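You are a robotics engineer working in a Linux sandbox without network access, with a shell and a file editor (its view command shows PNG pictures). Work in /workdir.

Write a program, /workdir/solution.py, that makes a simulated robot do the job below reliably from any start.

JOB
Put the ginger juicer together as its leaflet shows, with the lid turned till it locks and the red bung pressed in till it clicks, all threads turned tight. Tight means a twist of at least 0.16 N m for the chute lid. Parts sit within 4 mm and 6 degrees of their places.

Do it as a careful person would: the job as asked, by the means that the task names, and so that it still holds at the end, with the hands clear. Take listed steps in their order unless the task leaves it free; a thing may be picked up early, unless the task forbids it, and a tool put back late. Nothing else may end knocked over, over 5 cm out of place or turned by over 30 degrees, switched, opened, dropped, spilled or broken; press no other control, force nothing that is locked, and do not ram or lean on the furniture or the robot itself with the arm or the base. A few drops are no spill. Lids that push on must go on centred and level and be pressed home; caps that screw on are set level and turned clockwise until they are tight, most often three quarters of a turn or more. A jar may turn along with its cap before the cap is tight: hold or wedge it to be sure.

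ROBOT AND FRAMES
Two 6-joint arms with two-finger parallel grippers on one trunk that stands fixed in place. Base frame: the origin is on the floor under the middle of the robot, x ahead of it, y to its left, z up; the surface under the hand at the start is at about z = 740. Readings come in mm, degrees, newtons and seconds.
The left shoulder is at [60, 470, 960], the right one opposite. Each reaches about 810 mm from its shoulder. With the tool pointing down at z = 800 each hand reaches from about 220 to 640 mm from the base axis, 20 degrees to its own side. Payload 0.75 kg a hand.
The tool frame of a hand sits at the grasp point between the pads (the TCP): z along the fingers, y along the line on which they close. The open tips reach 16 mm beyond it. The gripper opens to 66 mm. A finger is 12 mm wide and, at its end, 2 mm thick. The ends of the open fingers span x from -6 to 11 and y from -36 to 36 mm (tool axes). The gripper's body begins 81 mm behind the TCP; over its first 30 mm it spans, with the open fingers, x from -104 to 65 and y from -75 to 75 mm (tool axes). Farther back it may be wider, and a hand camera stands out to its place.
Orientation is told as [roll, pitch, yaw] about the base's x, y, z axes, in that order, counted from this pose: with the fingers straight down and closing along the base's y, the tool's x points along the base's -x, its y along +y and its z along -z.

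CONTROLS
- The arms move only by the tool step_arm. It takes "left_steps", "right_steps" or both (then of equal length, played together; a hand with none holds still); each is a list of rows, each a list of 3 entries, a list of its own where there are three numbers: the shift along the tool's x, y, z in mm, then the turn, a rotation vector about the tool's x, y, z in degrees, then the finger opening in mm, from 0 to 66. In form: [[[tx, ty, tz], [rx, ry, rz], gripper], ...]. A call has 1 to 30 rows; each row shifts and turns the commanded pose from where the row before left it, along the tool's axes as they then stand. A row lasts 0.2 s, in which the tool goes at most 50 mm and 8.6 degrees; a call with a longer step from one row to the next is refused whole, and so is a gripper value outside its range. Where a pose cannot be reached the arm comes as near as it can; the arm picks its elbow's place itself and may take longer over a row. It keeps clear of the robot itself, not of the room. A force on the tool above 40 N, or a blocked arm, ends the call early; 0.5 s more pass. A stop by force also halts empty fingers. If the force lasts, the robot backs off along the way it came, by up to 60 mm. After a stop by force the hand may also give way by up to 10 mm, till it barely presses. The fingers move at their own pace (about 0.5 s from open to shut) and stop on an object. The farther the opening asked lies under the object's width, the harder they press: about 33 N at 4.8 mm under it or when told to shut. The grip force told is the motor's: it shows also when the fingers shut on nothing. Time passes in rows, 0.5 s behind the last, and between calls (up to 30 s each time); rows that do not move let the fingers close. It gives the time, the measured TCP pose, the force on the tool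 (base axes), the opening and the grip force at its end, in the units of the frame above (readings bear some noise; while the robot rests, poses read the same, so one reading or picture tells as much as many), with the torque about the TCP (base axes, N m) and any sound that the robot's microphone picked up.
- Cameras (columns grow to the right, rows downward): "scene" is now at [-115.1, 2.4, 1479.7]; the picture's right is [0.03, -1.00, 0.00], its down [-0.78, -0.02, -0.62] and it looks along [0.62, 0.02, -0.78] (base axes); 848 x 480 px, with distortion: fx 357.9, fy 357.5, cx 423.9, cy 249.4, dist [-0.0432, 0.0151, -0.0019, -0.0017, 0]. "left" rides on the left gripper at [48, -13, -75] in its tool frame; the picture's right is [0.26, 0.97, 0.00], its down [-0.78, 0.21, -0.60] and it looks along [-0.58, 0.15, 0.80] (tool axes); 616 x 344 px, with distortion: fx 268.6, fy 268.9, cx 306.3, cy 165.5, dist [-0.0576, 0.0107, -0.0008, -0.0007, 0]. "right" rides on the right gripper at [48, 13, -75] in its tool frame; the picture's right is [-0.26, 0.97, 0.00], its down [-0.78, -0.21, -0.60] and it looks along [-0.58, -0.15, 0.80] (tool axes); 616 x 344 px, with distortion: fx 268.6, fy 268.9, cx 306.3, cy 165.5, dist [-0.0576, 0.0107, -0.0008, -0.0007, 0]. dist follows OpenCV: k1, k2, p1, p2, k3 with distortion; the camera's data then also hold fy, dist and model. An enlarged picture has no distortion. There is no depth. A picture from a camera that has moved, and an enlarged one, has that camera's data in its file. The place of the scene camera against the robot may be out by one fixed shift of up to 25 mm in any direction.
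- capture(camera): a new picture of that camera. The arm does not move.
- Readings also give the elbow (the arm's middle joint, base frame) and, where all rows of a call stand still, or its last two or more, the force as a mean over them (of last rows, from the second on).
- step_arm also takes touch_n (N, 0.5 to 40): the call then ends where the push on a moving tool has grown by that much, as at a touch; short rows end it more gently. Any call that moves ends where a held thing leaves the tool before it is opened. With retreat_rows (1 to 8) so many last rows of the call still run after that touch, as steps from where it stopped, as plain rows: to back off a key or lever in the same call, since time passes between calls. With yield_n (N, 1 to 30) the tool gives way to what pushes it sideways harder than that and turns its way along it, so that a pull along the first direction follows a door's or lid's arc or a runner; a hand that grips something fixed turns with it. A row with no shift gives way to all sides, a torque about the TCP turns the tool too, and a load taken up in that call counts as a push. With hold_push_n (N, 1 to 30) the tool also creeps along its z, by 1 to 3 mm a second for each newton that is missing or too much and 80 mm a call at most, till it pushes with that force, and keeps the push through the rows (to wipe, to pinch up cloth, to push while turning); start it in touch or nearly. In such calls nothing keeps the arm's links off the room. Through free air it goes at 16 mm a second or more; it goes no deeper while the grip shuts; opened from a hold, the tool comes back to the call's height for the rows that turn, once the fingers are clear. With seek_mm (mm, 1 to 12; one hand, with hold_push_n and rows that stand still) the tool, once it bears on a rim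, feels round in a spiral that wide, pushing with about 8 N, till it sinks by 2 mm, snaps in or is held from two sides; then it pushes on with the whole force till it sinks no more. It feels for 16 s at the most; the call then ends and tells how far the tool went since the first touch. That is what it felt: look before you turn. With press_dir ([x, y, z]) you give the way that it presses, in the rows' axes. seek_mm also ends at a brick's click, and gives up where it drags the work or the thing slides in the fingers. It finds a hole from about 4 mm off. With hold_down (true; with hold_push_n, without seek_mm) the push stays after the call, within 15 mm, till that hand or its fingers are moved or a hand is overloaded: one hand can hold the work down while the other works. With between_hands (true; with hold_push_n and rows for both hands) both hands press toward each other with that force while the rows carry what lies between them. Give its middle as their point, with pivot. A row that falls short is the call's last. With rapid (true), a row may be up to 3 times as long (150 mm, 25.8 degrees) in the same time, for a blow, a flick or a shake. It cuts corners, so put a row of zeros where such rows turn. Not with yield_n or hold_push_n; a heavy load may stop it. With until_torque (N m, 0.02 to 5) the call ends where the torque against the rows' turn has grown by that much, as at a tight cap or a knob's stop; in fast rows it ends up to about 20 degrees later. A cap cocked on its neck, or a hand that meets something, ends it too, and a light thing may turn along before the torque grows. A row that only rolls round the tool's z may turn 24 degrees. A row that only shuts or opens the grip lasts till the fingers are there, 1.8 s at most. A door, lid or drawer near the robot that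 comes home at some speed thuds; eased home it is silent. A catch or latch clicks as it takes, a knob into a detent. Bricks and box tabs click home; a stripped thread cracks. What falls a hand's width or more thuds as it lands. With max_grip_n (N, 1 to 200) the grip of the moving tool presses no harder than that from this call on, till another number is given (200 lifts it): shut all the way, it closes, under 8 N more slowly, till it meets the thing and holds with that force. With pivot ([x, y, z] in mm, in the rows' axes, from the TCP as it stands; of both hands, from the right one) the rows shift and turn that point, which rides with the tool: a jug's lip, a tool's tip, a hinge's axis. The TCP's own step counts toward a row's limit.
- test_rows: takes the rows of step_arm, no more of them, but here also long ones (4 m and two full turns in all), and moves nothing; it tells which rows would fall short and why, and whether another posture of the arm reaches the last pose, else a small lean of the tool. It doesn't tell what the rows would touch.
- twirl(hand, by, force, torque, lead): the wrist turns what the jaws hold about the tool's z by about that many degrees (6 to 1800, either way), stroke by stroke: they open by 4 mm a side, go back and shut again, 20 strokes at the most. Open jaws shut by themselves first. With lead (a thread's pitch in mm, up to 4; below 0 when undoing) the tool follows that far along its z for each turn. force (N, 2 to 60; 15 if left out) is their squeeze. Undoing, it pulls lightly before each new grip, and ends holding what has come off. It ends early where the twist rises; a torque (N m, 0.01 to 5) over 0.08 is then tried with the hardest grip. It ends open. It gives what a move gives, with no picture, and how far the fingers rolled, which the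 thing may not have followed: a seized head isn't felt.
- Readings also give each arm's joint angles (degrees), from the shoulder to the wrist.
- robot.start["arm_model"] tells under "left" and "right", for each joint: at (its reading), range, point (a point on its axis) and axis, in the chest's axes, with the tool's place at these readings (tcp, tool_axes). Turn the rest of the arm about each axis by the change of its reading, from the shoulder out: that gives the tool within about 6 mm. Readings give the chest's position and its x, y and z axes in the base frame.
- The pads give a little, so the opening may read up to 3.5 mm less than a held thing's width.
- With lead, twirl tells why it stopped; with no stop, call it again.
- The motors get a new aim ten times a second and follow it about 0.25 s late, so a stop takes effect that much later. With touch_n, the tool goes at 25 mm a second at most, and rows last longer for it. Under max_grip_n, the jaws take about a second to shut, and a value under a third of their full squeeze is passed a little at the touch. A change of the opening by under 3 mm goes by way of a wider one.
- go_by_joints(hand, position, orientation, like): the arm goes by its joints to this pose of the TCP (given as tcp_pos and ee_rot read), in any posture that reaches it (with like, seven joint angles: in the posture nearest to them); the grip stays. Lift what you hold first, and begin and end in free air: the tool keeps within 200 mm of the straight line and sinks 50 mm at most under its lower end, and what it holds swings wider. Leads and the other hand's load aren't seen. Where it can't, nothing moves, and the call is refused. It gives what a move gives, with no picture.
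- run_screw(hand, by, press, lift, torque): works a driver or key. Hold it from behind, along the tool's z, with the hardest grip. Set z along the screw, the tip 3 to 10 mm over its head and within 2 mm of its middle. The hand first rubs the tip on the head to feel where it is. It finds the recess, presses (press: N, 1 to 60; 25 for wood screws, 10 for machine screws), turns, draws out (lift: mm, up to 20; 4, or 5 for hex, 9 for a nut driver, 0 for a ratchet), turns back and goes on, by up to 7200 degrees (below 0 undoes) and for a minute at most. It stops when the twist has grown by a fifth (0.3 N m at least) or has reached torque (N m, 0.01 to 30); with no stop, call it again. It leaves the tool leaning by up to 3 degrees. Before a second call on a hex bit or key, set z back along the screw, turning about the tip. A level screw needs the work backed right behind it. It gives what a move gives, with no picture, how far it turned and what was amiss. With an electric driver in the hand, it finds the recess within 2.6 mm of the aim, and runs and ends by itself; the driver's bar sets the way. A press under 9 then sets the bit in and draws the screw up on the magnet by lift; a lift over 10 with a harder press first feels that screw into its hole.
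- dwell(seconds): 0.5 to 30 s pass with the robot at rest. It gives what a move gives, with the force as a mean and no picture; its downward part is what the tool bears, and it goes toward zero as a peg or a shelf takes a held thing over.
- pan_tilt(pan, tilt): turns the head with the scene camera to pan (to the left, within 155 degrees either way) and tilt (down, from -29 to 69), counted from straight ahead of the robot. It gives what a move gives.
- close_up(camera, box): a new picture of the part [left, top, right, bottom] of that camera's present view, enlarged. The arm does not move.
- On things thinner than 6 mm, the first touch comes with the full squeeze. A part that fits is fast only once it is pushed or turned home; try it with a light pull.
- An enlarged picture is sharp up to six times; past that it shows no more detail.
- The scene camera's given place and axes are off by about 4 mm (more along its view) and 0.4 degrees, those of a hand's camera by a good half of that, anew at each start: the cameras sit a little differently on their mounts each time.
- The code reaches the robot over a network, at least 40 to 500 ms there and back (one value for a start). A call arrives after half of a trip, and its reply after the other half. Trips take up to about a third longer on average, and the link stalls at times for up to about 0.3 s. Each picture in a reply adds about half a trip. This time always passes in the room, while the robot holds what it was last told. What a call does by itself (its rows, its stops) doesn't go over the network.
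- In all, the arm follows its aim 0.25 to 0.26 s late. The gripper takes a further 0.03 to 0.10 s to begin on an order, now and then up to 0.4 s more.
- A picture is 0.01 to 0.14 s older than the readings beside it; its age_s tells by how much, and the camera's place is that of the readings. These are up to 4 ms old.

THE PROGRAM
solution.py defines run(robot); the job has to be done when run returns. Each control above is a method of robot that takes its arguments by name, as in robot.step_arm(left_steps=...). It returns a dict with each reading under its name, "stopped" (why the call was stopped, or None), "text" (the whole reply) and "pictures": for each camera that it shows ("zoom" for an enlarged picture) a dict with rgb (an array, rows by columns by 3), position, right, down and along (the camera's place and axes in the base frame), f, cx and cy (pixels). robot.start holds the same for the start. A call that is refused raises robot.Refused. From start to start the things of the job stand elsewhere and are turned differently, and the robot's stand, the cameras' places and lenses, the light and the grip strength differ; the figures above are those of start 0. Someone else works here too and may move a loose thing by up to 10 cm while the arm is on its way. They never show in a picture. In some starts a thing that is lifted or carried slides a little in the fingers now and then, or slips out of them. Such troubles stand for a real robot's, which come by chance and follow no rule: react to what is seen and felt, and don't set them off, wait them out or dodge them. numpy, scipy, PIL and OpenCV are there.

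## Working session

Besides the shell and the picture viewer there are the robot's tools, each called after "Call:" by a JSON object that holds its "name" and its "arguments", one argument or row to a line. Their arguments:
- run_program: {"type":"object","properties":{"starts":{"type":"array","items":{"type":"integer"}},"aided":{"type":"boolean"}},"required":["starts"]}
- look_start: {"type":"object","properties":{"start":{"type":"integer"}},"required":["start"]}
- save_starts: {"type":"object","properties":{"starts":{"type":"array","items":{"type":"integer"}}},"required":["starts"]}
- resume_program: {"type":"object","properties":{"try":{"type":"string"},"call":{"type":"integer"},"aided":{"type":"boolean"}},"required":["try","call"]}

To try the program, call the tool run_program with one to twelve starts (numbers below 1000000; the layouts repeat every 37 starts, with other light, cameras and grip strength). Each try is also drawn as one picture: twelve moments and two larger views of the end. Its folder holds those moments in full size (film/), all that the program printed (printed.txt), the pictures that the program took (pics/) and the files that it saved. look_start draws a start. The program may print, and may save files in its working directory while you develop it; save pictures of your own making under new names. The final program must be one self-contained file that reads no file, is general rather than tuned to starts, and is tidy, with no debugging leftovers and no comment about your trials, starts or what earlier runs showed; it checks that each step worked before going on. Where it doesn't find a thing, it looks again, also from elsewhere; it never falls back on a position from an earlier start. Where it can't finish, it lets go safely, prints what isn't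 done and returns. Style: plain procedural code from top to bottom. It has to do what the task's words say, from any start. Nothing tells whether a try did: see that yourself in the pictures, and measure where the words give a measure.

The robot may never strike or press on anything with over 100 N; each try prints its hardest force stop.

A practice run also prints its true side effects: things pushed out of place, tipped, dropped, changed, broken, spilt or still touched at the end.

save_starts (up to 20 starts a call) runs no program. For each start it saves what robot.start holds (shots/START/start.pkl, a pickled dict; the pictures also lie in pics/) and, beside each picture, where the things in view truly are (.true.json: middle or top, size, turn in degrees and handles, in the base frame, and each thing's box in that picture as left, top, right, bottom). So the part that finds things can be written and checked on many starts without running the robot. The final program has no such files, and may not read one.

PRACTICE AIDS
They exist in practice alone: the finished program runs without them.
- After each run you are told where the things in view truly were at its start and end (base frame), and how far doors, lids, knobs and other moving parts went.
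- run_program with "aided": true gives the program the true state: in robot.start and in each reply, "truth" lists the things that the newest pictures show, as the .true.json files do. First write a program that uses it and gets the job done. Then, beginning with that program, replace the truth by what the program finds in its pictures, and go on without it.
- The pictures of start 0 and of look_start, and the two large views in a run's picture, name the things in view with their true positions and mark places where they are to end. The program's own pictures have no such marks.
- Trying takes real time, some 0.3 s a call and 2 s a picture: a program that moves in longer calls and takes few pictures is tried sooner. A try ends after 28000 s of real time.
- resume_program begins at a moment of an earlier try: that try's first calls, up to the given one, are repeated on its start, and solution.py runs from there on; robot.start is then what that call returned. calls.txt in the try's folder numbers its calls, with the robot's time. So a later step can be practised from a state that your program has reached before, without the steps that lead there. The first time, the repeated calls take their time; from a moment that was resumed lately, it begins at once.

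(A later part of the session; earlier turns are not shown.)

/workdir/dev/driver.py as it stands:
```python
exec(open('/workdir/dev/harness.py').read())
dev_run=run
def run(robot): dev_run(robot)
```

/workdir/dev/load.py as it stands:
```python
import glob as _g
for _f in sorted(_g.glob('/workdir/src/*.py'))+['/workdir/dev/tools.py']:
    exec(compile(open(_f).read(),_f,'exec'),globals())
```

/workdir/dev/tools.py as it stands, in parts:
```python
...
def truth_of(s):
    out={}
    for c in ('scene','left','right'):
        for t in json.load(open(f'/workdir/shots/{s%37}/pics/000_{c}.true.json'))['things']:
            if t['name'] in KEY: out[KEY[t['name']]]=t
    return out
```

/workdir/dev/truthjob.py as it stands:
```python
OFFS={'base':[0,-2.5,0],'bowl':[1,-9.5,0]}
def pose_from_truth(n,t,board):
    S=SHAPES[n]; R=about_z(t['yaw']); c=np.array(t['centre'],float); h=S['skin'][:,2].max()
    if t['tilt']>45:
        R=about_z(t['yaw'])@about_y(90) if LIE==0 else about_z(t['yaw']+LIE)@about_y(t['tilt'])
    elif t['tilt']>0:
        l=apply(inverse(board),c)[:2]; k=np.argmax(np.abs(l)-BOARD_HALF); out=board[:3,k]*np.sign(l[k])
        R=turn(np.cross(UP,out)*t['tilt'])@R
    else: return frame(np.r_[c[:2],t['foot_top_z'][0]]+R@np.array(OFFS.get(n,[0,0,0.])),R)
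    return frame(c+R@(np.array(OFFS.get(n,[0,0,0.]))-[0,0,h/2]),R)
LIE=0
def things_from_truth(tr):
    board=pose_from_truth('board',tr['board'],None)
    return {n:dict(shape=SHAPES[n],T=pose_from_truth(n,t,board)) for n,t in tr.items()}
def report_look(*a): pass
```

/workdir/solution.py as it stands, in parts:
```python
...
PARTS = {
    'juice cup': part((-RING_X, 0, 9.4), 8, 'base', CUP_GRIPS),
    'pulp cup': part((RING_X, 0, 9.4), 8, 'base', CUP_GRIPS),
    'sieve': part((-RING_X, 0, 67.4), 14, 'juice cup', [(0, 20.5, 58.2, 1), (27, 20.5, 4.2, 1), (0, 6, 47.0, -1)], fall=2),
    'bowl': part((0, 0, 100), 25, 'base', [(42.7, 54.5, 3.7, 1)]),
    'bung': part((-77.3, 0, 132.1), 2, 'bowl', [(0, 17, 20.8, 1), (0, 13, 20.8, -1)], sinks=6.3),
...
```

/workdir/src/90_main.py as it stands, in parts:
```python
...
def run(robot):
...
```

View /workdir/runs/036_start5/film.png

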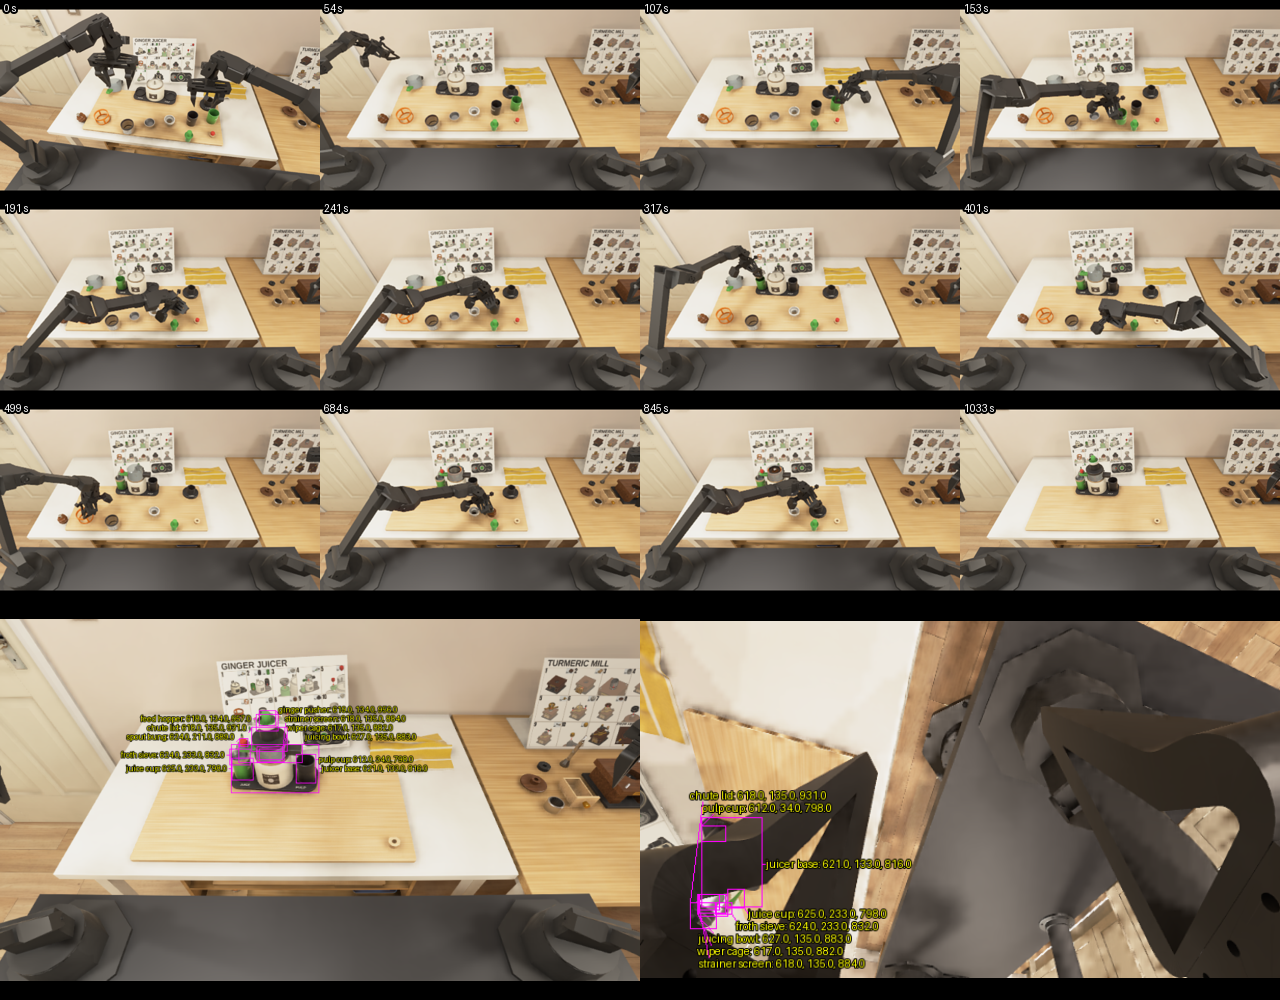

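```bash
cd /workdir; ls runs/036_start5 | head; cat runs/036_start5/printed.txt; head -30 runs/036_start5/calls.txt; du -sh runs/036_start5
```

```text
calls.txt
film
film.png
pics
printed.txt
solution.py
Stepping back: a straight move is out of reach
Stepping back: the auger is not where it was
Stepping back: a straight move is out of reach
Stepping back: a pose is out of reach
Stepping back: a move was stopped: stopped in row 9 (left hand): the held thing left the tool; the commanded pose is now the measured one
The juicer is put together.
1 4.1 s step_arm
2 9.6 s step_arm
3 10.8 s pan_tilt
4 11.0 s capture
5 11.3 s close_up
6 11.7 s close_up
7 12.0 s close_up
8 12.3 s close_up
9 12.6 s close_up
10 12.9 s close_up
11 48.1 s step_arm
12 48.3 s capture
13 54.4 s step_arm
14 54.6 s capture
15 87.2 s step_arm
16 94.4 s step_arm
17 94.6 s capture
18 101.8 s step_arm
19 103.5 s step_arm
20 103.6 s capture
21 105.2 s step_arm
22 106.1 s go_by_joints
23 106.3 s capture
24 107.4 s go_by_joints
25 108.3 s go_by_joints
26 110.0 s step_arm
27 111.5 s step_arm
28 113.4 s step_arm
29 113.7 s capture
30 119.2 s step_arm
91M	runs/036_start5
```

```bash
cd /workdir; for s in 5 8; do ls -l --time-style=full-iso runs/036_start$s runs/036_start$s/pics | awk '{print $7,$9}' | sed -n '2,9p;$p'; done; for r in 034_start13 032_start0 032_start3 032_start7; do ls -l --time-style=full-iso runs/$r/state*.pkl | awk '{print $7,$9}' | sed -n '1p;$p'; done; nproc; uptime
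```

```text
 
00:00:00.000000000 calls.txt
21:02:47.032971784 film
00:00:00.000000000 film.png
21:02:00.864251661 pics
21:02:04.923506489 printed.txt
20:32:05.596188811 solution.py
 
00:00:00.000000000 631_zoom.png
 
00:00:00.000000000 calls.txt
20:59:45.648979930 film
00:00:00.000000000 film.png
20:58:24.672322589 pics
20:58:31.924983241 printed.txt
20:32:04.297059905 solution.py
 
00:00:00.000000000 547_zoom.png
19:55:35.516238169 runs/034_start13/state010.pkl
20:17:01.385095088 runs/034_start13/state494.pkl
19:03:16.891332267 runs/032_start0/state010.pkl
19:25:38.694277371 runs/032_start0/state424.pkl
19:02:42.285695867 runs/032_start3/state010.pkl
19:36:08.707317014 runs/032_start3/state673.pkl
19:02:55.959283160 runs/032_start7/state008.pkl
19:24:41.345713936 runs/032_start7/state408.pkl
2
 21:03:16 up  8:39,  0 users,  load average: 0.02, 0.07, 0.13
```

```bash
cd /workdir; awk '{print $1,$2,$4}' runs/036_start5/calls.txt | awk 'NR>1 && $2-p>12 {print prev" -> "$0} {p=$2; prev=$0}'; tail -3 runs/036_start5/calls.txt; awk '{print $4}' runs/036_start5/calls.txt | sort | uniq -c
```

```text
10 12.9 close_up -> 11 48.1 step_arm
14 54.6 capture -> 15 87.2 step_arm
387 703.9 close_up -> 388 720.8 step_arm
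585 1029.8 s close_up
586 1032.2 s step_arm
587 1033.1 s step_arm
    159 capture
     89 close_up
     72 go_by_joints
      1 pan_tilt
    266 step_arm
```

```bash
cd /workdir; sed -n 1,60p dev/devlib.py; cat dev/test_survey.py; free -m; grep STEP runs/034_start13/printed.txt | tail -2
```

```text
import numpy as np, pickle, time
from scipy.spatial.transform import Rotation as Rot
R0=np.diag([-1.,1,-1])
def read_pose(r,h):
    T=np.eye(4); T[:3,:3]=Rot.from_euler('xyz',r[h+'_ee_rot'],degrees=True).as_matrix()@R0; T[:3,3]=r[h+'_tcp_pos']; return T
def rpy(R): return Rot.from_matrix(R@R0.T).as_euler('xyz',degrees=True)
def pose(p,yaw=0,tilt=0,roll=0):
    T=np.eye(4); T[:3,:3]=Rot.from_euler('ZY',[yaw,-tilt],degrees=True).as_matrix()@R0@Rot.from_euler('z',roll,degrees=True).as_matrix(); T[:3,3]=p; return T
def rows(A,B,w,mm=40,deg=7):
    rv=Rot.from_matrix(A[:3,:3].T@B[:3,:3]).as_rotvec()
    n=int(max(1,np.ceil(np.linalg.norm(B[:3,3]-A[:3,3])/mm),np.ceil(np.degrees(np.linalg.norm(rv))/deg)))
    out=[]
    for i in range(n):
        R=A[:3,:3]@Rot.from_rotvec(rv*i/n).as_matrix()
        out.append([(R.T@(B[:3,3]-A[:3,3])/n).tolist(),np.degrees(rv/n).tolist(),w])
    return out
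class Log:
    def __init__(s,robot): s.r=robot; s.log=[('start',{},s.strip(robot.start))]; s.start=robot.start; s.Refused=robot.Refused
    def strip(s,r): return {k:({c:{a:b for a,b in p.items() if a!='rgb'} for c,p in v.items()} if k=='pictures' else v) for k,v in r.items() if k not in('scene','left','right','zoom')}
    def __getattr__(s,n):
        def f(**k):
            t=time.time(); r=getattr(s.r,n)(**k); d=s.strip(r); d['wall']=time.time()-t; s.log.append((n,k,d)); return r
        return f
    def save(s): pickle.dump(s.log,open('log.pkl','wb'))
exec(open('/workdir/dev/load.py').read()); exec(open('/workdir/dev/truthjob.py').read())
import sys
ORDER=['base','leaflet','bowl','lid','pulp cup','strainer','juice cup','pusher','cage','auger','bung','sieve','hopper']
for s in map(int,sys.argv[1:]):
    w,v=pickle.load(open(glob.glob(f'/workdir/runs/*_start{s}/survey.pkl')[0],'rb')); v['image']=v['image'].astype(np.float32)
    job=dict(scene=w,things={},mounted=[],fences=[]); t0=time.time(); find_board(job,v); tr=truth_of(s)
    b=job['things']['board']['T']; tb=pose_from_truth('board',tr['board'],None); fix=tb@inverse(b)
    out=f"{s} cam {(job['scene shift']@v['T']-v['T'])[2,3]:.1f} board {(b[:2,3]-tb[:2,3]).round()} {time.time()-t0:.1f}s\n"
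    t0=time.time(); read_materials(job,v); search(job,v,ORDER); out=out[:-1]+f' all {time.time()-t0:.0f}s\n'
    for n in ORDER:
        ok=n in job['things']; C=sorted([c for c in job['cands'] if c[0]==n],key=lambda c:-c[1])
        far=[c[1] for c in C if np.linalg.norm(apply(c[2],SHAPES[n]['middle'])-apply(C[0][2],SHAPES[n]['middle']))>25 or angle_between(c[2][:3,2],C[0][2][:3,2])>40 or (n in('base','bowl') and angle_between(c[2][:3,0],C[0][2][:3,0])>30)]
        out+=f" {n[:4]} {C[0][1] if C else 0:.2f}/{far[0] if far else 0:.2f}"
        if not ok: out+=' MISSING'
        elif n in tr:
            T=fix@job['things'][n]['T']; c=apply(T,np.array([0,0,SHAPES[n]['skin'][:,2].max()/2+1])-np.array(OFFS.get(n,[0,0,0.])))
            e=np.linalg.norm(c-tr[n]['centre']); dt=angle_between(T[:3,2],UP)-tr[n]['tilt']; dy=wrap(bearing(T[:3,0])-tr[n]['yaw'])
            if e>2.5 or abs(dt)>3: out+=f" [e{e:.0f} t{dt:.0f}/{tr[n]['tilt']}]"
            if n=='auger' or n in('base','bowl') and abs(dy)>2: out+=f" [y{dy:.0f}]"
        if C and max(c[3] for c in C)>3: out+=f" {max(c[3] for c in C):.0f}s"
        out+=';'
    out+='\n   cup '+' '.join(f"{c[1]:.2f}@{c[2][:3,2].round(1)}" for c in sorted(job['cands'],key=lambda c:-c[1]) if c[0]=='juice cup' and c[1]>0.5)
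    print(out,flush=True); pickle.dump({n:t['T'] for n,t in job['things'].items()},open(f'/tmp/things{s}.pkl','wb')); Image.fromarray(overlay(v,list(job['things'].values()))).save(f'/tmp/s{s}.png')
               total        used        free      shared  buff/cache   available
Mem:            3984         351        3609          13         254        3632
Swap:              0           0           0
[467] STEP move_part ['pusher'] 199
[494] STEP survey [] 206
```

```bash
cd /workdir; export OMP_NUM_THREADS=1 OPENBLAS_NUM_THREADS=1; /usr/bin/time -v python dev/test_survey.py 3 2>&1 | grep -i 'maximum res\|elapsed\|cam' || python - <<'E'
import subprocess,resource
subprocess.run(['python','dev/test_survey.py','3'])
print(resource.getrusage(resource.RUSAGE_CHILDREN).ru_maxrss/1024)
E
python - <<'E'
import pickle,collections
L=pickle.load(open('/workdir/runs/034_start13/log.pkl','rb'))
d=collections.defaultdict(list)
for n,k,r in L[1:]: d[n].append(r['wall'])
for n,v in d.items(): print(n,len(v),round(sum(v)),round(sum(v)/len(v),2))
E
```

```text
365.71875
step_arm 233 807 3.46
pan_tilt 1 1 1.27
capture 130 142 1.09
close_up 77 93 1.21
go_by_joints 61 85 1.4Traceback (most recent call last):
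  File "/workdir/dev/test_survey.py", line 9, in <module>
    t0=time.time(); read_materials(job,v); search(job,v,ORDER); out=out[:-1]+f' all {time.time()-t0:.0f}s\n'
                                           ~~~~~~^^^^^^^^^^^^^
  File "/workdir/src/65_survey.py", line 270, in search
    own += [] if fallen else on_the_juicer(job, view, name, others)
                             ~~~~~~~~~~~~~^^^^^^^^^^^^^^^^^^^^^^^^^
  File "/workdir/src/65_survey.py", line 243, in on_the_juicer
    if name not in job['lifted'] or PARTS[name]['into'] not in ['base'] + job['mounted']:
                   ~~~^^^^^^^^^^
KeyError: 'lifted'
```

```bash
cd /workdir; export OMP_NUM_THREADS=1 OPENBLAS_NUM_THREADS=1; python - <<'E'
exec(open('/workdir/dev/load.py').read()); exec(open('/workdir/dev/truthjob.py').read())
for s in range(37):
    tr=truth_of(s)
    print(s,'base',tr['base']['centre'][:2],round(tr['base']['yaw']),'|',' '.join(f"{n}:{t['tilt']}@{int(t['centre'][0])},{int(t['centre'][1])}" for n,t in tr.items() if t['tilt']>3),'| missing',[n for n in PARTS if n not in tr])
E
cp dev/driver.py solution.py
```

```text
0 base [476.0, 58.0] -177 | cage:11@353,392 lid:11@450,-417 | missing []
1 base [543.0, -70.0] -90 | cage:13@404,330 | missing []
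2 base [552.0, -24.0] -54 | auger:24@289,371 | missing []
3 base [584.0, 78.0] 70 | cage:15@474,475 auger:25@292,327 pusher:82@335,-339 | missing []
4 base [600.0, 48.0] -117 | cage:12@492,450 pusher:82@392,-383 lid:12@519,-349 | missing []
5 base [621.0, 133.0] -94 | bowl:15@654,421 auger:14@377,525 | missing []
6 base [572.0, -50.0] -118 | pusher:82@342,-438 lid:9@552,-422 | missing []
7 base [543.0, 30.0] -90 | juice cup:16@673,-83 cage:11@455,438 auger:26@295,253 lid:10@589,-372 | missing []
8 base [609.0, 95.0] -94 |  | missing []
9 base [592.0, 80.0] -90 | juice cup:15@726,-130 pulp cup:13@367,-334 | missing []
10 base [493.0, 30.0] -90 | juice cup:90@660,-168 auger:28@245,368 | missing []
11 base [587.0, 72.0] 106 | cage:10@438,492 lid:8@580,-337 | missing []
12 base [538.0, -20.0] -89 | pulp cup:15@673,-220 cage:10@447,395 | missing []
13 base [543.0, 154.0] -91 | juice cup:20@667,107 | missing []
14 base [448.0, 26.0] -16 | lid:10@536,-430 | missing []
15 base [554.0, 6.0] 100 | strainer:14@323,381 | missing []
16 base [537.0, -22.0] -89 | pulp cup:19@665,-110 cage:15@432,372 lid:12@589,-413 | missing []
17 base [480.0, 73.0] -177 | cage:12@394,433 | missing []
18 base [567.0, 78.0] -120 | cage:15@476,473 lid:12@622,-313 | missing []
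19 base [493.0, 130.0] -90 | juice cup:16@623,193 | missing []
20 base [549.0, 54.0] -104 | juice cup:20@434,-321 | missing []
21 base [535.0, -63.0] -90 | bowl:15@387,320 lid:9@558,-473 | missing []
22 base [493.0, 30.0] -90 | auger:20@373,436 | missing ['hopper']
23 base [508.0, 28.0] -93 | pulp cup:13@334,-374 cage:11@400,450 | missing []
24 base [571.0, -44.0] -71 |  | missing []
25 base [492.0, 148.0] -173 | lid:10@502,-289 | missing []
26 base [543.0, 80.0] -90 | auger:19@455,488 | missing []
27 base [525.0, -49.0] -172 | juice cup:90@676,-184 auger:19@336,325 | missing []
28 base [593.0, 32.0] -91 | juice cup:19@716,-149 bowl:14@715,345 lid:10@641,-373 | missing []
29 base [578.0, 12.0] -74 | bowl:13@716,293 | missing []
30 base [491.0, 133.0] -91 | juice cup:17@619,112 pulp cup:13@284,-276 lid:8@513,-284 | missing []
31 base [493.0, 30.0] -90 |  | missing []
32 base [540.0, -32.0] -90 | auger:20@289,308 pusher:82@682,-171 lid:9@585,-443 | missing []
33 base [531.0, -10.0] -89 | lid:13@590,-398 | missing []
34 base [543.0, 30.0] -90 | pulp cup:14@389,-380 auger:18@337,434 | missing []
35 base [544.0, 106.0] -10 | juice cup:16@671,-105 pusher:82@470,-376 | missing []
36 base [537.0, -21.0] -90 | cage:11@408,388 | missing []
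```

Call:
{"name": "run_program", "arguments": {
  "starts": [1,4,6,9,11,12,14,15,27,28,30,32],
  "aided": true
}}

```text
start 1: the program ran to its end; ended at 730 s after 460 calls; force stops 0; side effects: none; picture: runs/037_start1/film.png
truly, at the start (base frame, mm): juicer base middle [543.0, -70.0, 816.0], turned -90.0 degrees; juice cup middle [507.0, -495.0, 776.0], turned -22.0 degrees; froth sieve middle [329.0, -67.0, 764.0], turned 126.0 degrees; pulp cup middle [397.0, -221.0, 788.0], turned -98.0 degrees; juicing bowl middle [597.0, 254.0, 783.0], turned 82.0 degrees; wiper cage middle [404.0, 330.0, 773.0], turned 69.0 degrees; strainer screen middle [365.0, 52.0, 779.0], turned 146.0 degrees; juicer auger middle [417.0, -59.0, 780.0], turned -70.0 degrees; feed hopper middle [341.0, -311.0, 768.0], turned 130.0 degrees; ginger pusher middle [631.0, -261.0, 791.0], turned 123.0 degrees; spout bung middle [365.0, -395.0, 769.0], turned -90.0 degrees; chute lid middle [580.0, -385.0, 778.0], turned -90.0 degrees; juicer prep board middle [480.0, -70.0, 746.0], turned -90.0 degrees; bung holder middle [365.0, -395.0, 759.0], turned -90.0 degrees
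truly, at the end (base frame, mm): juicer base middle [543.0, -70.0, 816.0], turned -90.0 degrees; juice cup middle [540.0, 28.0, 798.0], turned 77.0 degrees; froth sieve middle [540.0, 28.0, 832.0], turned 141.0 degrees; pulp cup middle [540.0, -169.0, 798.0], turned -173.0 degrees; juicing bowl middle [548.0, -69.0, 883.0], turned -90.0 degrees; wiper cage middle [539.0, -69.0, 882.0], turned -59.0 degrees; strainer screen middle [538.0, -71.0, 884.0], turned 158.0 degrees; juicer auger middle [540.0, -70.0, 885.0], turned -84.0 degrees; feed hopper middle [538.0, -71.0, 957.0], turned 55.0 degrees; ginger pusher middle [537.0, -72.0, 956.0], turned 93.0 degrees; spout bung middle [538.0, 7.0, 889.0], turned 135.0 degrees; chute lid middle [538.0, -70.0, 931.0], turned 40.0 degrees; bung holder middle [365.0, -395.0, 759.0], turned -90.0 degrees
=0.66/28 pushe=0.90/203 cage=0.65/131 bung=0.74/187 sieve=0.96/266 hoppe=0.91/280 all=0.85/2081 shift [-0.  -0.3 -0.4 -0.   0.   0.1]  pusher: e [-1.2  1.4  0.5] tilt 0.0/0 foot 917.0
[451] refit pusher [(85, 0.9, array([550.8, -57.8, 917.8]), 0.4), (68, 0.9, array([550.8, -57.9, 917.8]), 0.5)]
[451] seated? pusher [ 1.14 -0.88  0.77] 0.44713878938642276
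[454] STEP survey [] 128
[458] juicer [0.84]
[458] SURVEY missing [] fix [-15.49 -13.12] auger:e5
The juicer is put together.
['heard: snap']
................................................................................................................................................................................................................................................................................................................................................................................................................................................................................................................................................................................................................................................................................................................................................................................................................................................................................................................................................................................................................................................................................................................................................................................................................................................................................................................................................................................................................................................................................................................................................................................................................................................................................................................................................................................................................................................................................................................................................................................................................................................................................

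start 4: the program ran to its end; ended at 817 s after 456 calls; force stops 0; side effects: none; picture: runs/037_start4/film.png
truly, at the start (base frame, mm): juicer base middle [600.0, 48.0, 816.0], turned -117.0 degrees; juice cup middle [640.0, -157.0, 788.0], turned -89.0 degrees; froth sieve middle [375.0, -165.0, 764.0], turned 1.0 degrees; pulp cup middle [554.0, -211.0, 788.0], turned 30.0 degrees; juicing bowl middle [628.0, 312.0, 783.0], turned -89.0 degrees; wiper cage middle [492.0, 450.0, 772.0], turned -58.0 degrees; strainer screen middle [404.0, 143.0, 779.0], turned 29.0 degrees; juicer auger middle [480.0, 317.0, 780.0], turned 158.0 degrees; feed hopper middle [392.0, -48.0, 768.0], turned 176.0 degrees; ginger pusher middle [392.0, -383.0, 760.0], turned -8.0 degrees; spout bung middle [416.0, -282.0, 769.0], turned -89.0 degrees; chute lid middle [519.0, -349.0, 776.0], turned 142.0 degrees; juicer prep board middle [527.0, 44.0, 746.0], turned -89.0 degrees; bung holder middle [416.0, -282.0, 759.0], turned -89.0 degrees
truly, at the end (base frame, mm): juicer base middle [600.0, 48.0, 816.0], turned -117.0 degrees; juice cup middle [643.0, 137.0, 798.0], turned -7.0 degrees; froth sieve middle [643.0, 138.0, 832.0], turned 9.0 degrees; pulp cup middle [553.0, -39.0, 798.0], turned 40.0 degrees; juicing bowl middle [605.0, 47.0, 883.0], turned -117.0 degrees; wiper cage middle [597.0, 51.0, 882.0], turned -172.0 degrees; strainer screen middle [597.0, 50.0, 884.0], turned 112.0 degrees; feed hopper middle [597.0, 50.0, 957.0], turned 149.0 degrees; ginger pusher middle [597.0, 49.0, 956.0], turned -47.0 degrees; spout bung middle [631.0, 119.0, 889.0], turned -25.0 degrees; chute lid middle [596.0, 50.0, 931.0], turned 81.0 degrees
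.76/265 pulp =0.46/60 juice=0.97/37 cage=0.42/89 sieve=0.95/114 hoppe=0.85/277 pushe=0.89/193 all=0.79/1346 shift [ 0.3 -0.6 -0.   0.   0.  -0. ]  pusher: e [ 0.  -0.3  0.8] tilt 0.2/0 foot 917.0
[444] refit pusher [(79, 0.9, array([586.1,  45.1, 918.3]), 0.2), (62, 0.89, array([586.1,  45.1, 918.3]), 0.2)]
[444] seated? pusher [0.96 0.29 1.25] 0.16821172812896762
[448] STEP survey [] 111
[454] juicer [0.81]
[454] SURVEY missing [] fix [10.58  3.61] 
The juicer is put together.
['heard: snap']
.............................................................................................................................................................................................................................................................................................................................................................................................................................................................................................................................................................................................................................................................................................................................................................................................................................................................................................................................................................................................................................................................................................................................................................................................................................................................................................................................................................................................................................................................................................................................................................................................................................................................................................................................................................................................................................................................................................................................................................................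...................................................................................................

start 6: the program ran to its end; ended at 1016 s after 531 calls; force stops 0; side effects: none; picture: runs/037_start6/film.png
truly, at the start (base frame, mm): juicer base middle [572.0, -50.0, 816.0], turned -118.0 degrees; juice cup middle [323.0, 1.0, 788.0], turned -65.0 degrees; froth sieve middle [326.0, -252.0, 764.0], turned -88.0 degrees; pulp cup middle [450.0, -298.0, 788.0], turned 123.0 degrees; juicing bowl middle [631.0, 315.0, 783.0], turned -169.0 degrees; wiper cage middle [453.0, 365.0, 777.0], turned 52.0 degrees; strainer screen middle [333.0, 129.0, 779.0], turned -121.0 degrees; juicer auger middle [435.0, 144.0, 780.0], turned -31.0 degrees; feed hopper middle [371.0, -162.0, 768.0], turned -166.0 degrees; ginger pusher middle [342.0, -438.0, 760.0], turned 4.0 degrees; spout bung middle [364.0, -335.0, 769.0], turned -90.0 degrees; chute lid middle [552.0, -422.0, 773.0], turned -155.0 degrees; juicer prep board middle [477.0, -10.0, 746.0], turned -90.0 degrees; bung holder middle [364.0, -335.0, 759.0], turned -90.0 degrees
truly, at the end (base frame, mm): juicer base middle [572.0, -50.0, 816.0], turned -118.0 degrees; juice cup middle [616.0, 38.0, 798.0], turned 17.0 degrees; froth sieve middle [616.0, 39.0, 832.0], turned -47.0 degrees; pulp cup middle [525.0, -136.0, 798.0], turned 54.0 degrees; juicing bowl middle [578.0, -52.0, 883.0], turned -117.0 degrees; wiper cage middle [568.0, -50.0, 882.0], turned 67.0 degrees; strainer screen middle [569.0, -49.0, 884.0], turned -152.0 degrees; juicer auger middle [570.0, -49.0, 885.0], turned -49.0 degrees; feed hopper middle [570.0, -48.0, 957.0], turned -67.0 degrees; spout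 bung middle [604.0, 20.0, 889.0], turned 3.0 degrees; chute lid middle [569.0, -48.0, 931.0], turned 138.0 degrees; bung holder middle [363.0, -336.0, 759.0], turned -90.0 degrees
usher'] 257
[520] look r board=0.91/59 base=0.80/399 bowl=0.89/108 lid=0.74/139 pulp =0.92/178 cage=0.74/19 sieve=0.74/18 hoppe=0.89/62 all=0.83/982 shift [-0.5  0.2 -0.2 -0.1 -0.1  0. ] 
[520] SURVEY missing [] fix [-3.27 -8.78] 
[520] TROUBLE no hand can take the pusher to its place ['taken']
Stepping back: no hand can take the pusher to its place
[529] juicer [0.82]
[529] gone pusher
[529] SURVEY missing ['pusher'] fix [-3.27 -8.78] 
Not done: mount the pusher
['heard: snap', 'heard: thud']
........................................................................................................................................................................................................................................................................................................................................................................................................................................................................................................................................................................................................................................................................................................................................................................................................................................................................................................................................................................................................................................................................................................................................................................................................................................................................................................................................................................................................................................................................................................................................................................................................................................................................................................................................................................................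........................................................................................................................................................................................................................................................................................

start 9: the program ran to its end; ended at 142 s after 64 calls; force stops 0; side effects: none; picture: runs/037_start9/film.png
truly, at the start (base frame, mm): juicer base middle [592.0, 80.0, 816.0], turned -90.0 degrees; juice cup middle [726.0, -130.0, 782.0], turned -4.0 degrees; froth sieve middle [470.0, -106.0, 764.0], turned 34.0 degrees; pulp cup middle [367.0, -334.0, 781.0], turned 174.0 degrees; juicing bowl middle [661.0, 290.0, 783.0], turned 2.0 degrees; wiper cage middle [420.0, 139.0, 777.0], turned -65.0 degrees; strainer screen middle [420.0, 294.0, 779.0], turned 90.0 degrees; juicer auger middle [515.0, 450.0, 780.0], turned -135.0 degrees; feed hopper middle [477.0, 16.0, 768.0], turned -36.0 degrees; ginger pusher middle [502.0, -322.0, 779.0], turned 122.0 degrees; spout bung middle [415.0, -245.0, 769.0], turned -90.0 degrees; chute lid middle [621.0, -275.0, 778.0], turned -16.0 degrees; bung holder middle [415.0, -245.0, 759.0], turned -90.0 degrees; juicer prep board middle [530.0, 80.0, 746.0], turned -90.0 degrees
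truly, at the end (base frame, mm): juicer base middle [592.0, 80.0, 816.0], turned -90.0 degrees; juice cup middle [726.0, -130.0, 782.0], turned -4.0 degrees; froth sieve middle [470.0, -106.0, 764.0], turned 34.0 degrees; pulp cup middle [367.0, -334.0, 781.0], turned 174.0 degrees; juicing bowl middle [661.0, 290.0, 783.0], turned 2.0 degrees; wiper cage middle [420.0, 139.0, 777.0], turned -65.0 degrees; strainer screen middle [420.0, 294.0, 779.0], turned 90.0 degrees; juicer auger middle [515.0, 450.0, 780.0], turned -135.0 degrees; feed hopper middle [477.0, 16.0, 768.0], turned -36.0 degrees; ginger pusher middle [502.0, -322.0, 779.0], turned 122.0 degrees; spout bung middle [415.0, -245.0, 769.0], turned -90.0 degrees; chute lid middle [621.0, -275.0, 778.0], turned -16.0 degrees
EP move_part ['juice cup'] 141
[56] TROUBLE no hand can take the juice cup to its place ['2.91 times; it has an f, cx and cy of its own']
Stepping back: no hand can take the juice cup to its place
[62] juicer [0.86]
[62] SURVEY missing [] fix [-12.48  -0.08] 
Not done: mount the juice cup, mount the pulp cup, mount the sieve, mount the bowl, mount the bung, fasten the bung, mount the cage, mount the strainer, mount the auger, mount the lid, fasten the lid, mount the hopper, mount the pusher
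[]
................................................................................................................................................................................................................................................................................................................................................................................................................................................................................................................................................................................................................................................................................................................................................................................................................................................................................................................................................................................................................................................................................................................................................................................................................................................................................................................................................................................................................................................................................................................................................................................................................................................................................................................................................................................................................................................................................................................................................................................................................................................................................

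start 11: the program ran to its end; ended at 717 s after 399 calls; force stops 1, the hardest at 40 N; side effects: none; picture: runs/037_start11/film.png
truly, at the start (base frame, mm): juicer base middle [587.0, 72.0, 816.0], turned 106.0 degrees; juice cup middle [559.0, -155.0, 788.0], turned -68.0 degrees; froth sieve middle [328.0, -173.0, 764.0], turned -126.0 degrees; pulp cup middle [346.0, 76.0, 788.0], turned -18.0 degrees; juicing bowl middle [585.0, 346.0, 783.0], turned -90.0 degrees; wiper cage middle [438.0, 492.0, 771.0], turned -33.0 degrees; strainer screen middle [353.0, 271.0, 779.0], turned 32.0 degrees; juicer auger middle [453.0, 361.0, 780.0], turned -161.0 degrees; feed hopper middle [337.0, -48.0, 768.0], turned -156.0 degrees; ginger pusher middle [435.0, -248.0, 791.0], turned 93.0 degrees; spout bung middle [365.0, -245.0, 769.0], turned -90.0 degrees; chute lid middle [580.0, -337.0, 773.0], turned -128.0 degrees; bung holder middle [365.0, -245.0, 759.0], turned -90.0 degrees; juicer prep board middle [480.0, 80.0, 746.0], turned -90.0 degrees
truly, at the end (base frame, mm): juicer base middle [587.0, 72.0, 816.0], turned 106.0 degrees; juice cup middle [617.0, -22.0, 798.0], turned -87.0 degrees; froth sieve middle [617.0, -22.0, 832.0], turned 80.0 degrees; pulp cup middle [562.0, 167.0, 798.0], turned 24.0 degrees; juicing bowl middle [580.0, 69.0, 883.0], turned 105.0 degrees; wiper cage middle [588.0, 71.0, 882.0], turned -26.0 degrees; strainer screen middle [589.0, 72.0, 884.0], turned -56.0 degrees; feed hopper middle [591.0, 72.0, 957.0], turned -79.0 degrees; ginger pusher middle [591.0, 72.0, 956.0], turned -21.0 degrees; spout bung middle [609.0, -2.0, 889.0], turned -16.0 degrees; chute lid middle [590.0, 72.0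, 931.0], turned 163.0 degrees
7/26 juice=0.95/26 pushe=0.87/195 cage=0.59/99 bung=0.76/117 sieve=0.96/189 hoppe=0.95/279 all=0.84/1655 shift [ 0.1 -0.2 -0.   0.   0.  -0. ]  pusher: e [-0.5  1.   0.8] tilt 0.2/0 foot 917.0
[388] refit pusher [(80, 0.9, array([596.1,  59.9, 918.2]), 0.1), (64, 0.89, array([596. ,  59.9, 918.3]), 0.2)]
[388] seated? pusher [ 0.62 -0.5   1.22] 0.13509765131633283
[391] STEP survey [] 102
[397] juicer [0.84]
[397] SURVEY missing [] fix [-5.69 13.22] 
The juicer is put together.
['heard: snap']
..............................................................................................................................................................................................................................................................................................................................................................................................................................................................................................................................................................................................................................................................................................................................................................................................................................................................................................................................................................................................................................................................................................................................................................................................................................................................................................................................................................................................................................................................................................................................................................................................................................................................................................................................................................................................................................................................................................................................................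..................................................................................................................................

start 12: the program ran to its end; ended at 726 s after 428 calls; force stops 0; side effects: none; picture: runs/037_start12/film.png
truly, at the start (base frame, mm): juicer base middle [538.0, -20.0, 816.0], turned -89.0 degrees; juice cup middle [394.0, -97.0, 788.0], turned -134.0 degrees; froth sieve middle [466.0, -434.0, 752.0], turned 151.0 degrees; pulp cup middle [673.0, -220.0, 782.0], turned -17.0 degrees; juicing bowl middle [594.0, 254.0, 783.0], turned -5.0 degrees; wiper cage middle [447.0, 395.0, 771.0], turned 39.0 degrees; strainer screen middle [317.0, 157.0, 779.0], turned -44.0 degrees; juicer auger middle [340.0, 317.0, 780.0], turned -149.0 degrees; feed hopper middle [416.0, 17.0, 768.0], turned 64.0 degrees; ginger pusher middle [373.0, -216.0, 791.0], turned -145.0 degrees; spout bung middle [363.0, -347.0, 769.0], turned -89.0 degrees; chute lid middle [578.0, -335.0, 778.0], turned -89.0 degrees; juicer prep board middle [475.0, -21.0, 746.0], turned -89.0 degrees; bung holder middle [363.0, -347.0, 759.0], turned -89.0 degrees
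truly, at the end (base frame, mm): juicer base middle [538.0, -20.0, 816.0], turned -89.0 degrees; juice cup middle [536.0, 78.0, 798.0], turned -119.0 degrees; froth sieve middle [536.0, 78.0, 832.0], turned -33.0 degrees; pulp cup middle [537.0, -119.0, 798.0], turned 48.0 degrees; juicing bowl middle [545.0, -18.0, 883.0], turned -90.0 degrees; wiper cage middle [535.0, -19.0, 882.0], turned -92.0 degrees; strainer screen middle [535.0, -19.0, 884.0], turned -64.0 degrees; juicer auger middle [536.0, -20.0, 885.0], turned 88.0 degrees; feed hopper middle [536.0, -20.0, 957.0], turned 95.0 degrees; ginger pusher middle [536.0, -20.0, 956.0], turned -45.0 degrees; spout bung middle [536.0, 58.0, 889.0], turned 57.0 degrees; chute lid middle [536.0, -19.0, 931.0], turned 150.0 degrees; bung holder middle [362.0, -347.0, 759.0], turned -89.0 degrees
=0.96/69 pushe=0.93/177 cage=0.56/111 sieve=0.97/117 hoppe=0.93/269 bung=0.84/91 all=0.88/1474 shift [ 0.1 -0.5 -0.   0.   0.   0. ]  pusher: e [-1.3  0.3  0.9] tilt 0.2/0 foot 917.0
[416] refit pusher [(86, 0.95, array([519.3,  -7.6, 918.5]), 0.3), (67, 0.94, array([519.3,  -7.5, 918.5]), 0.2)]
[416] seated? pusher [ 1.13 -0.36  1.45] 0.2537768924226804
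[420] STEP survey [] 119
[426] juicer [0.85]
[426] SURVEY missing [] fix [ 15.14 -12.52] auger:e4
The juicer is put together.
['heard: snap']
................................................................................................................................................................................................................................................................................................................................................................................................................................................................................................................................................................................................................................................................................................................................................................................................................................................................................................................................................................................................................................................................................................................................................................................................................................................................................................................................................................................................................................................................................................................................................................................................................................................................................................................................................................................................................................................................................................................................................................................................................................................................................

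start 14: the program ran to its end; ended at 962 s after 450 calls; force stops 0; side effects: none; picture: runs/037_start14/film.png
truly, at the start (base frame, mm): juicer base middle [448.0, 26.0, 816.0], turned -16.0 degrees; juice cup middle [535.0, -194.0, 788.0], turned -94.0 degrees; froth sieve middle [318.0, -189.0, 764.0], turned 70.0 degrees; pulp cup middle [324.0, -277.0, 788.0], turned -166.0 degrees; juicing bowl middle [536.0, 239.0, 783.0], turned -91.0 degrees; wiper cage middle [397.0, 332.0, 777.0], turned 104.0 degrees; strainer screen middle [395.0, 176.0, 779.0], turned -91.0 degrees; juicer auger middle [304.0, 353.0, 780.0], turned 106.0 degrees; feed hopper middle [372.0, -437.0, 756.0], turned 160.0 degrees; ginger pusher middle [581.0, -125.0, 791.0], turned -179.0 degrees; spout bung middle [304.0, -348.0, 769.0], turned -91.0 degrees; chute lid middle [536.0, -430.0, 774.0], turned 95.0 degrees; bung holder middle [304.0, -348.0, 759.0], turned -91.0 degrees; juicer prep board middle [426.0, -25.0, 746.0], turned -91.0 degrees
truly, at the end (base frame, mm): juicer base middle [448.0, 26.0, 816.0], turned -16.0 degrees; juice cup middle [352.0, 52.0, 798.0], turned -88.0 degrees; froth sieve middle [352.0, 52.0, 832.0], turned 161.0 degrees; pulp cup middle [541.0, -5.0, 798.0], turned 133.0 degrees; juicing bowl middle [448.0, 34.0, 883.0], turned -17.0 degrees; wiper cage middle [445.0, 25.0, 882.0], turned 0.0 degrees; strainer screen middle [446.0, 24.0, 884.0], turned -84.0 degrees; feed hopper middle [446.0, 24.0, 957.0], turned 113.0 degrees; ginger pusher middle [445.0, 24.0, 956.0], turned -171.0 degrees; spout bung middle [372.0, 46.0, 889.0], turned 2.0 degrees; chute lid middle [446.0, 24.0, 931.0], turned 49.0 degrees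; bung holder middle [304.0, -348.0, 759.0], turned -91.0 degrees
0/105 juice=0.60/23 pushe=0.89/201 cage=0.64/91 hoppe=0.91/277 bowl=0.79/121 bung=0.91/32 all=0.82/1579 shift [-0.1 -0.3 -0.1  0.   0.   0. ]  pusher: e [ 1.3 -0.1  0.5] tilt 0.1/0 foot 917.0
[439] refit pusher [(81, 0.9, array([466.6,  26.1, 917.8]), 0.2), (65, 0.9, array([466.6,  26.1, 917.9]), 0.1)]
[439] seated? pusher [-0.54  0.    0.84] 0.18021429399889036
[442] STEP survey [] 172
[448] juicer [0.84]
[448] SURVEY missing [] fix [-20.64  -2.16] 
The juicer is put together.
['heard: snap']
...........................................................................................................................................................................................................................................................................................................................................................................................................................................................................................................................................................................................................................................................................................................................................................................................................................................................................................................................................................................................................................................................................................................................................................................................................................................................................................................................................................................................................................................................................................................................................................................................................................................................................................................................................................................................................................................................................................................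.....................................................................................................................................................................

start 15: the program ran to its end; ended at 645 s after 402 calls; force stops 0; side effects: none; picture: runs/037_start15/film.png
truly, at the start (base frame, mm): juicer base middle [554.0, 6.0, 816.0], turned 100.0 degrees; juice cup middle [592.0, -192.0, 788.0], turned -130.0 degrees; froth sieve middle [550.0, -434.0, 752.0], turned 10.0 degrees; pulp cup middle [472.0, -223.0, 788.0], turned -136.0 degrees; juicing bowl middle [634.0, 293.0, 783.0], turned -162.0 degrees; wiper cage middle [356.0, 82.0, 777.0], turned 141.0 degrees; strainer screen middle [323.0, 381.0, 774.0], turned -97.0 degrees; juicer auger middle [322.0, 260.0, 780.0], turned -62.0 degrees; feed hopper middle [387.0, -48.0, 768.0], turned -150.0 degrees; ginger pusher middle [319.0, -176.0, 791.0], turned 179.0 degrees; spout bung middle [365.0, -345.0, 769.0], turned -90.0 degrees; chute lid middle [580.0, -335.0, 778.0], turned -90.0 degrees; juicer prep board middle [480.0, -20.0, 746.0], turned -90.0 degrees; bung holder middle [365.0, -345.0, 759.0], turned -90.0 degrees
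truly, at the end (base frame, mm): juicer base middle [554.0, 6.0, 816.0], turned 100.0 degrees; juice cup middle [573.0, -91.0, 798.0], turned -110.0 degrees; froth sieve middle [573.0, -92.0, 832.0], turned -26.0 degrees; pulp cup middle [541.0, 103.0, 798.0], turned -21.0 degrees; juicing bowl middle [546.0, 4.0, 883.0], turned 100.0 degrees; wiper cage middle [554.0, 7.0, 882.0], turned -138.0 degrees; strainer screen middle [554.0, 7.0, 884.0], turned 123.0 degrees; feed hopper middle [554.0, 7.0, 957.0], turned -90.0 degrees; ginger pusher middle [554.0, 6.0, 956.0], turned -82.0 degrees; spout bung middle [569.0, -69.0, 889.0], turned -165.0 degrees; chute lid middle [555.0, 7.0, 931.0], turned 39.0 degrees; bung holder middle [365.0, -346.0, 759.0], turned -90.0 degrees
32 pulp =0.92/68 juice=0.95/28 pushe=0.89/153 cage=0.48/105 sieve=0.96/117 hoppe=0.80/231 all=0.80/1386 shift [ 0.1 -0.1 -0.   0.  -0.  -0. ]  pusher: e [-0.1  0.3  0.4] tilt 0.2/0 foot 917.0
[390] refit pusher [(67, 0.89, array([540.9,   9.7, 918. ]), 0.2), (53, 0.89, array([540.9,   9.8, 918. ]), 0.1)]
[390] seated? pusher [-0.61  0.94  0.97] 0.18778243692586727
[394] STEP survey [] 109
[400] juicer [0.78]
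[400] SURVEY missing [] fix [12.47 -3.6 ] 
The juicer is put together.
['heard: snap']
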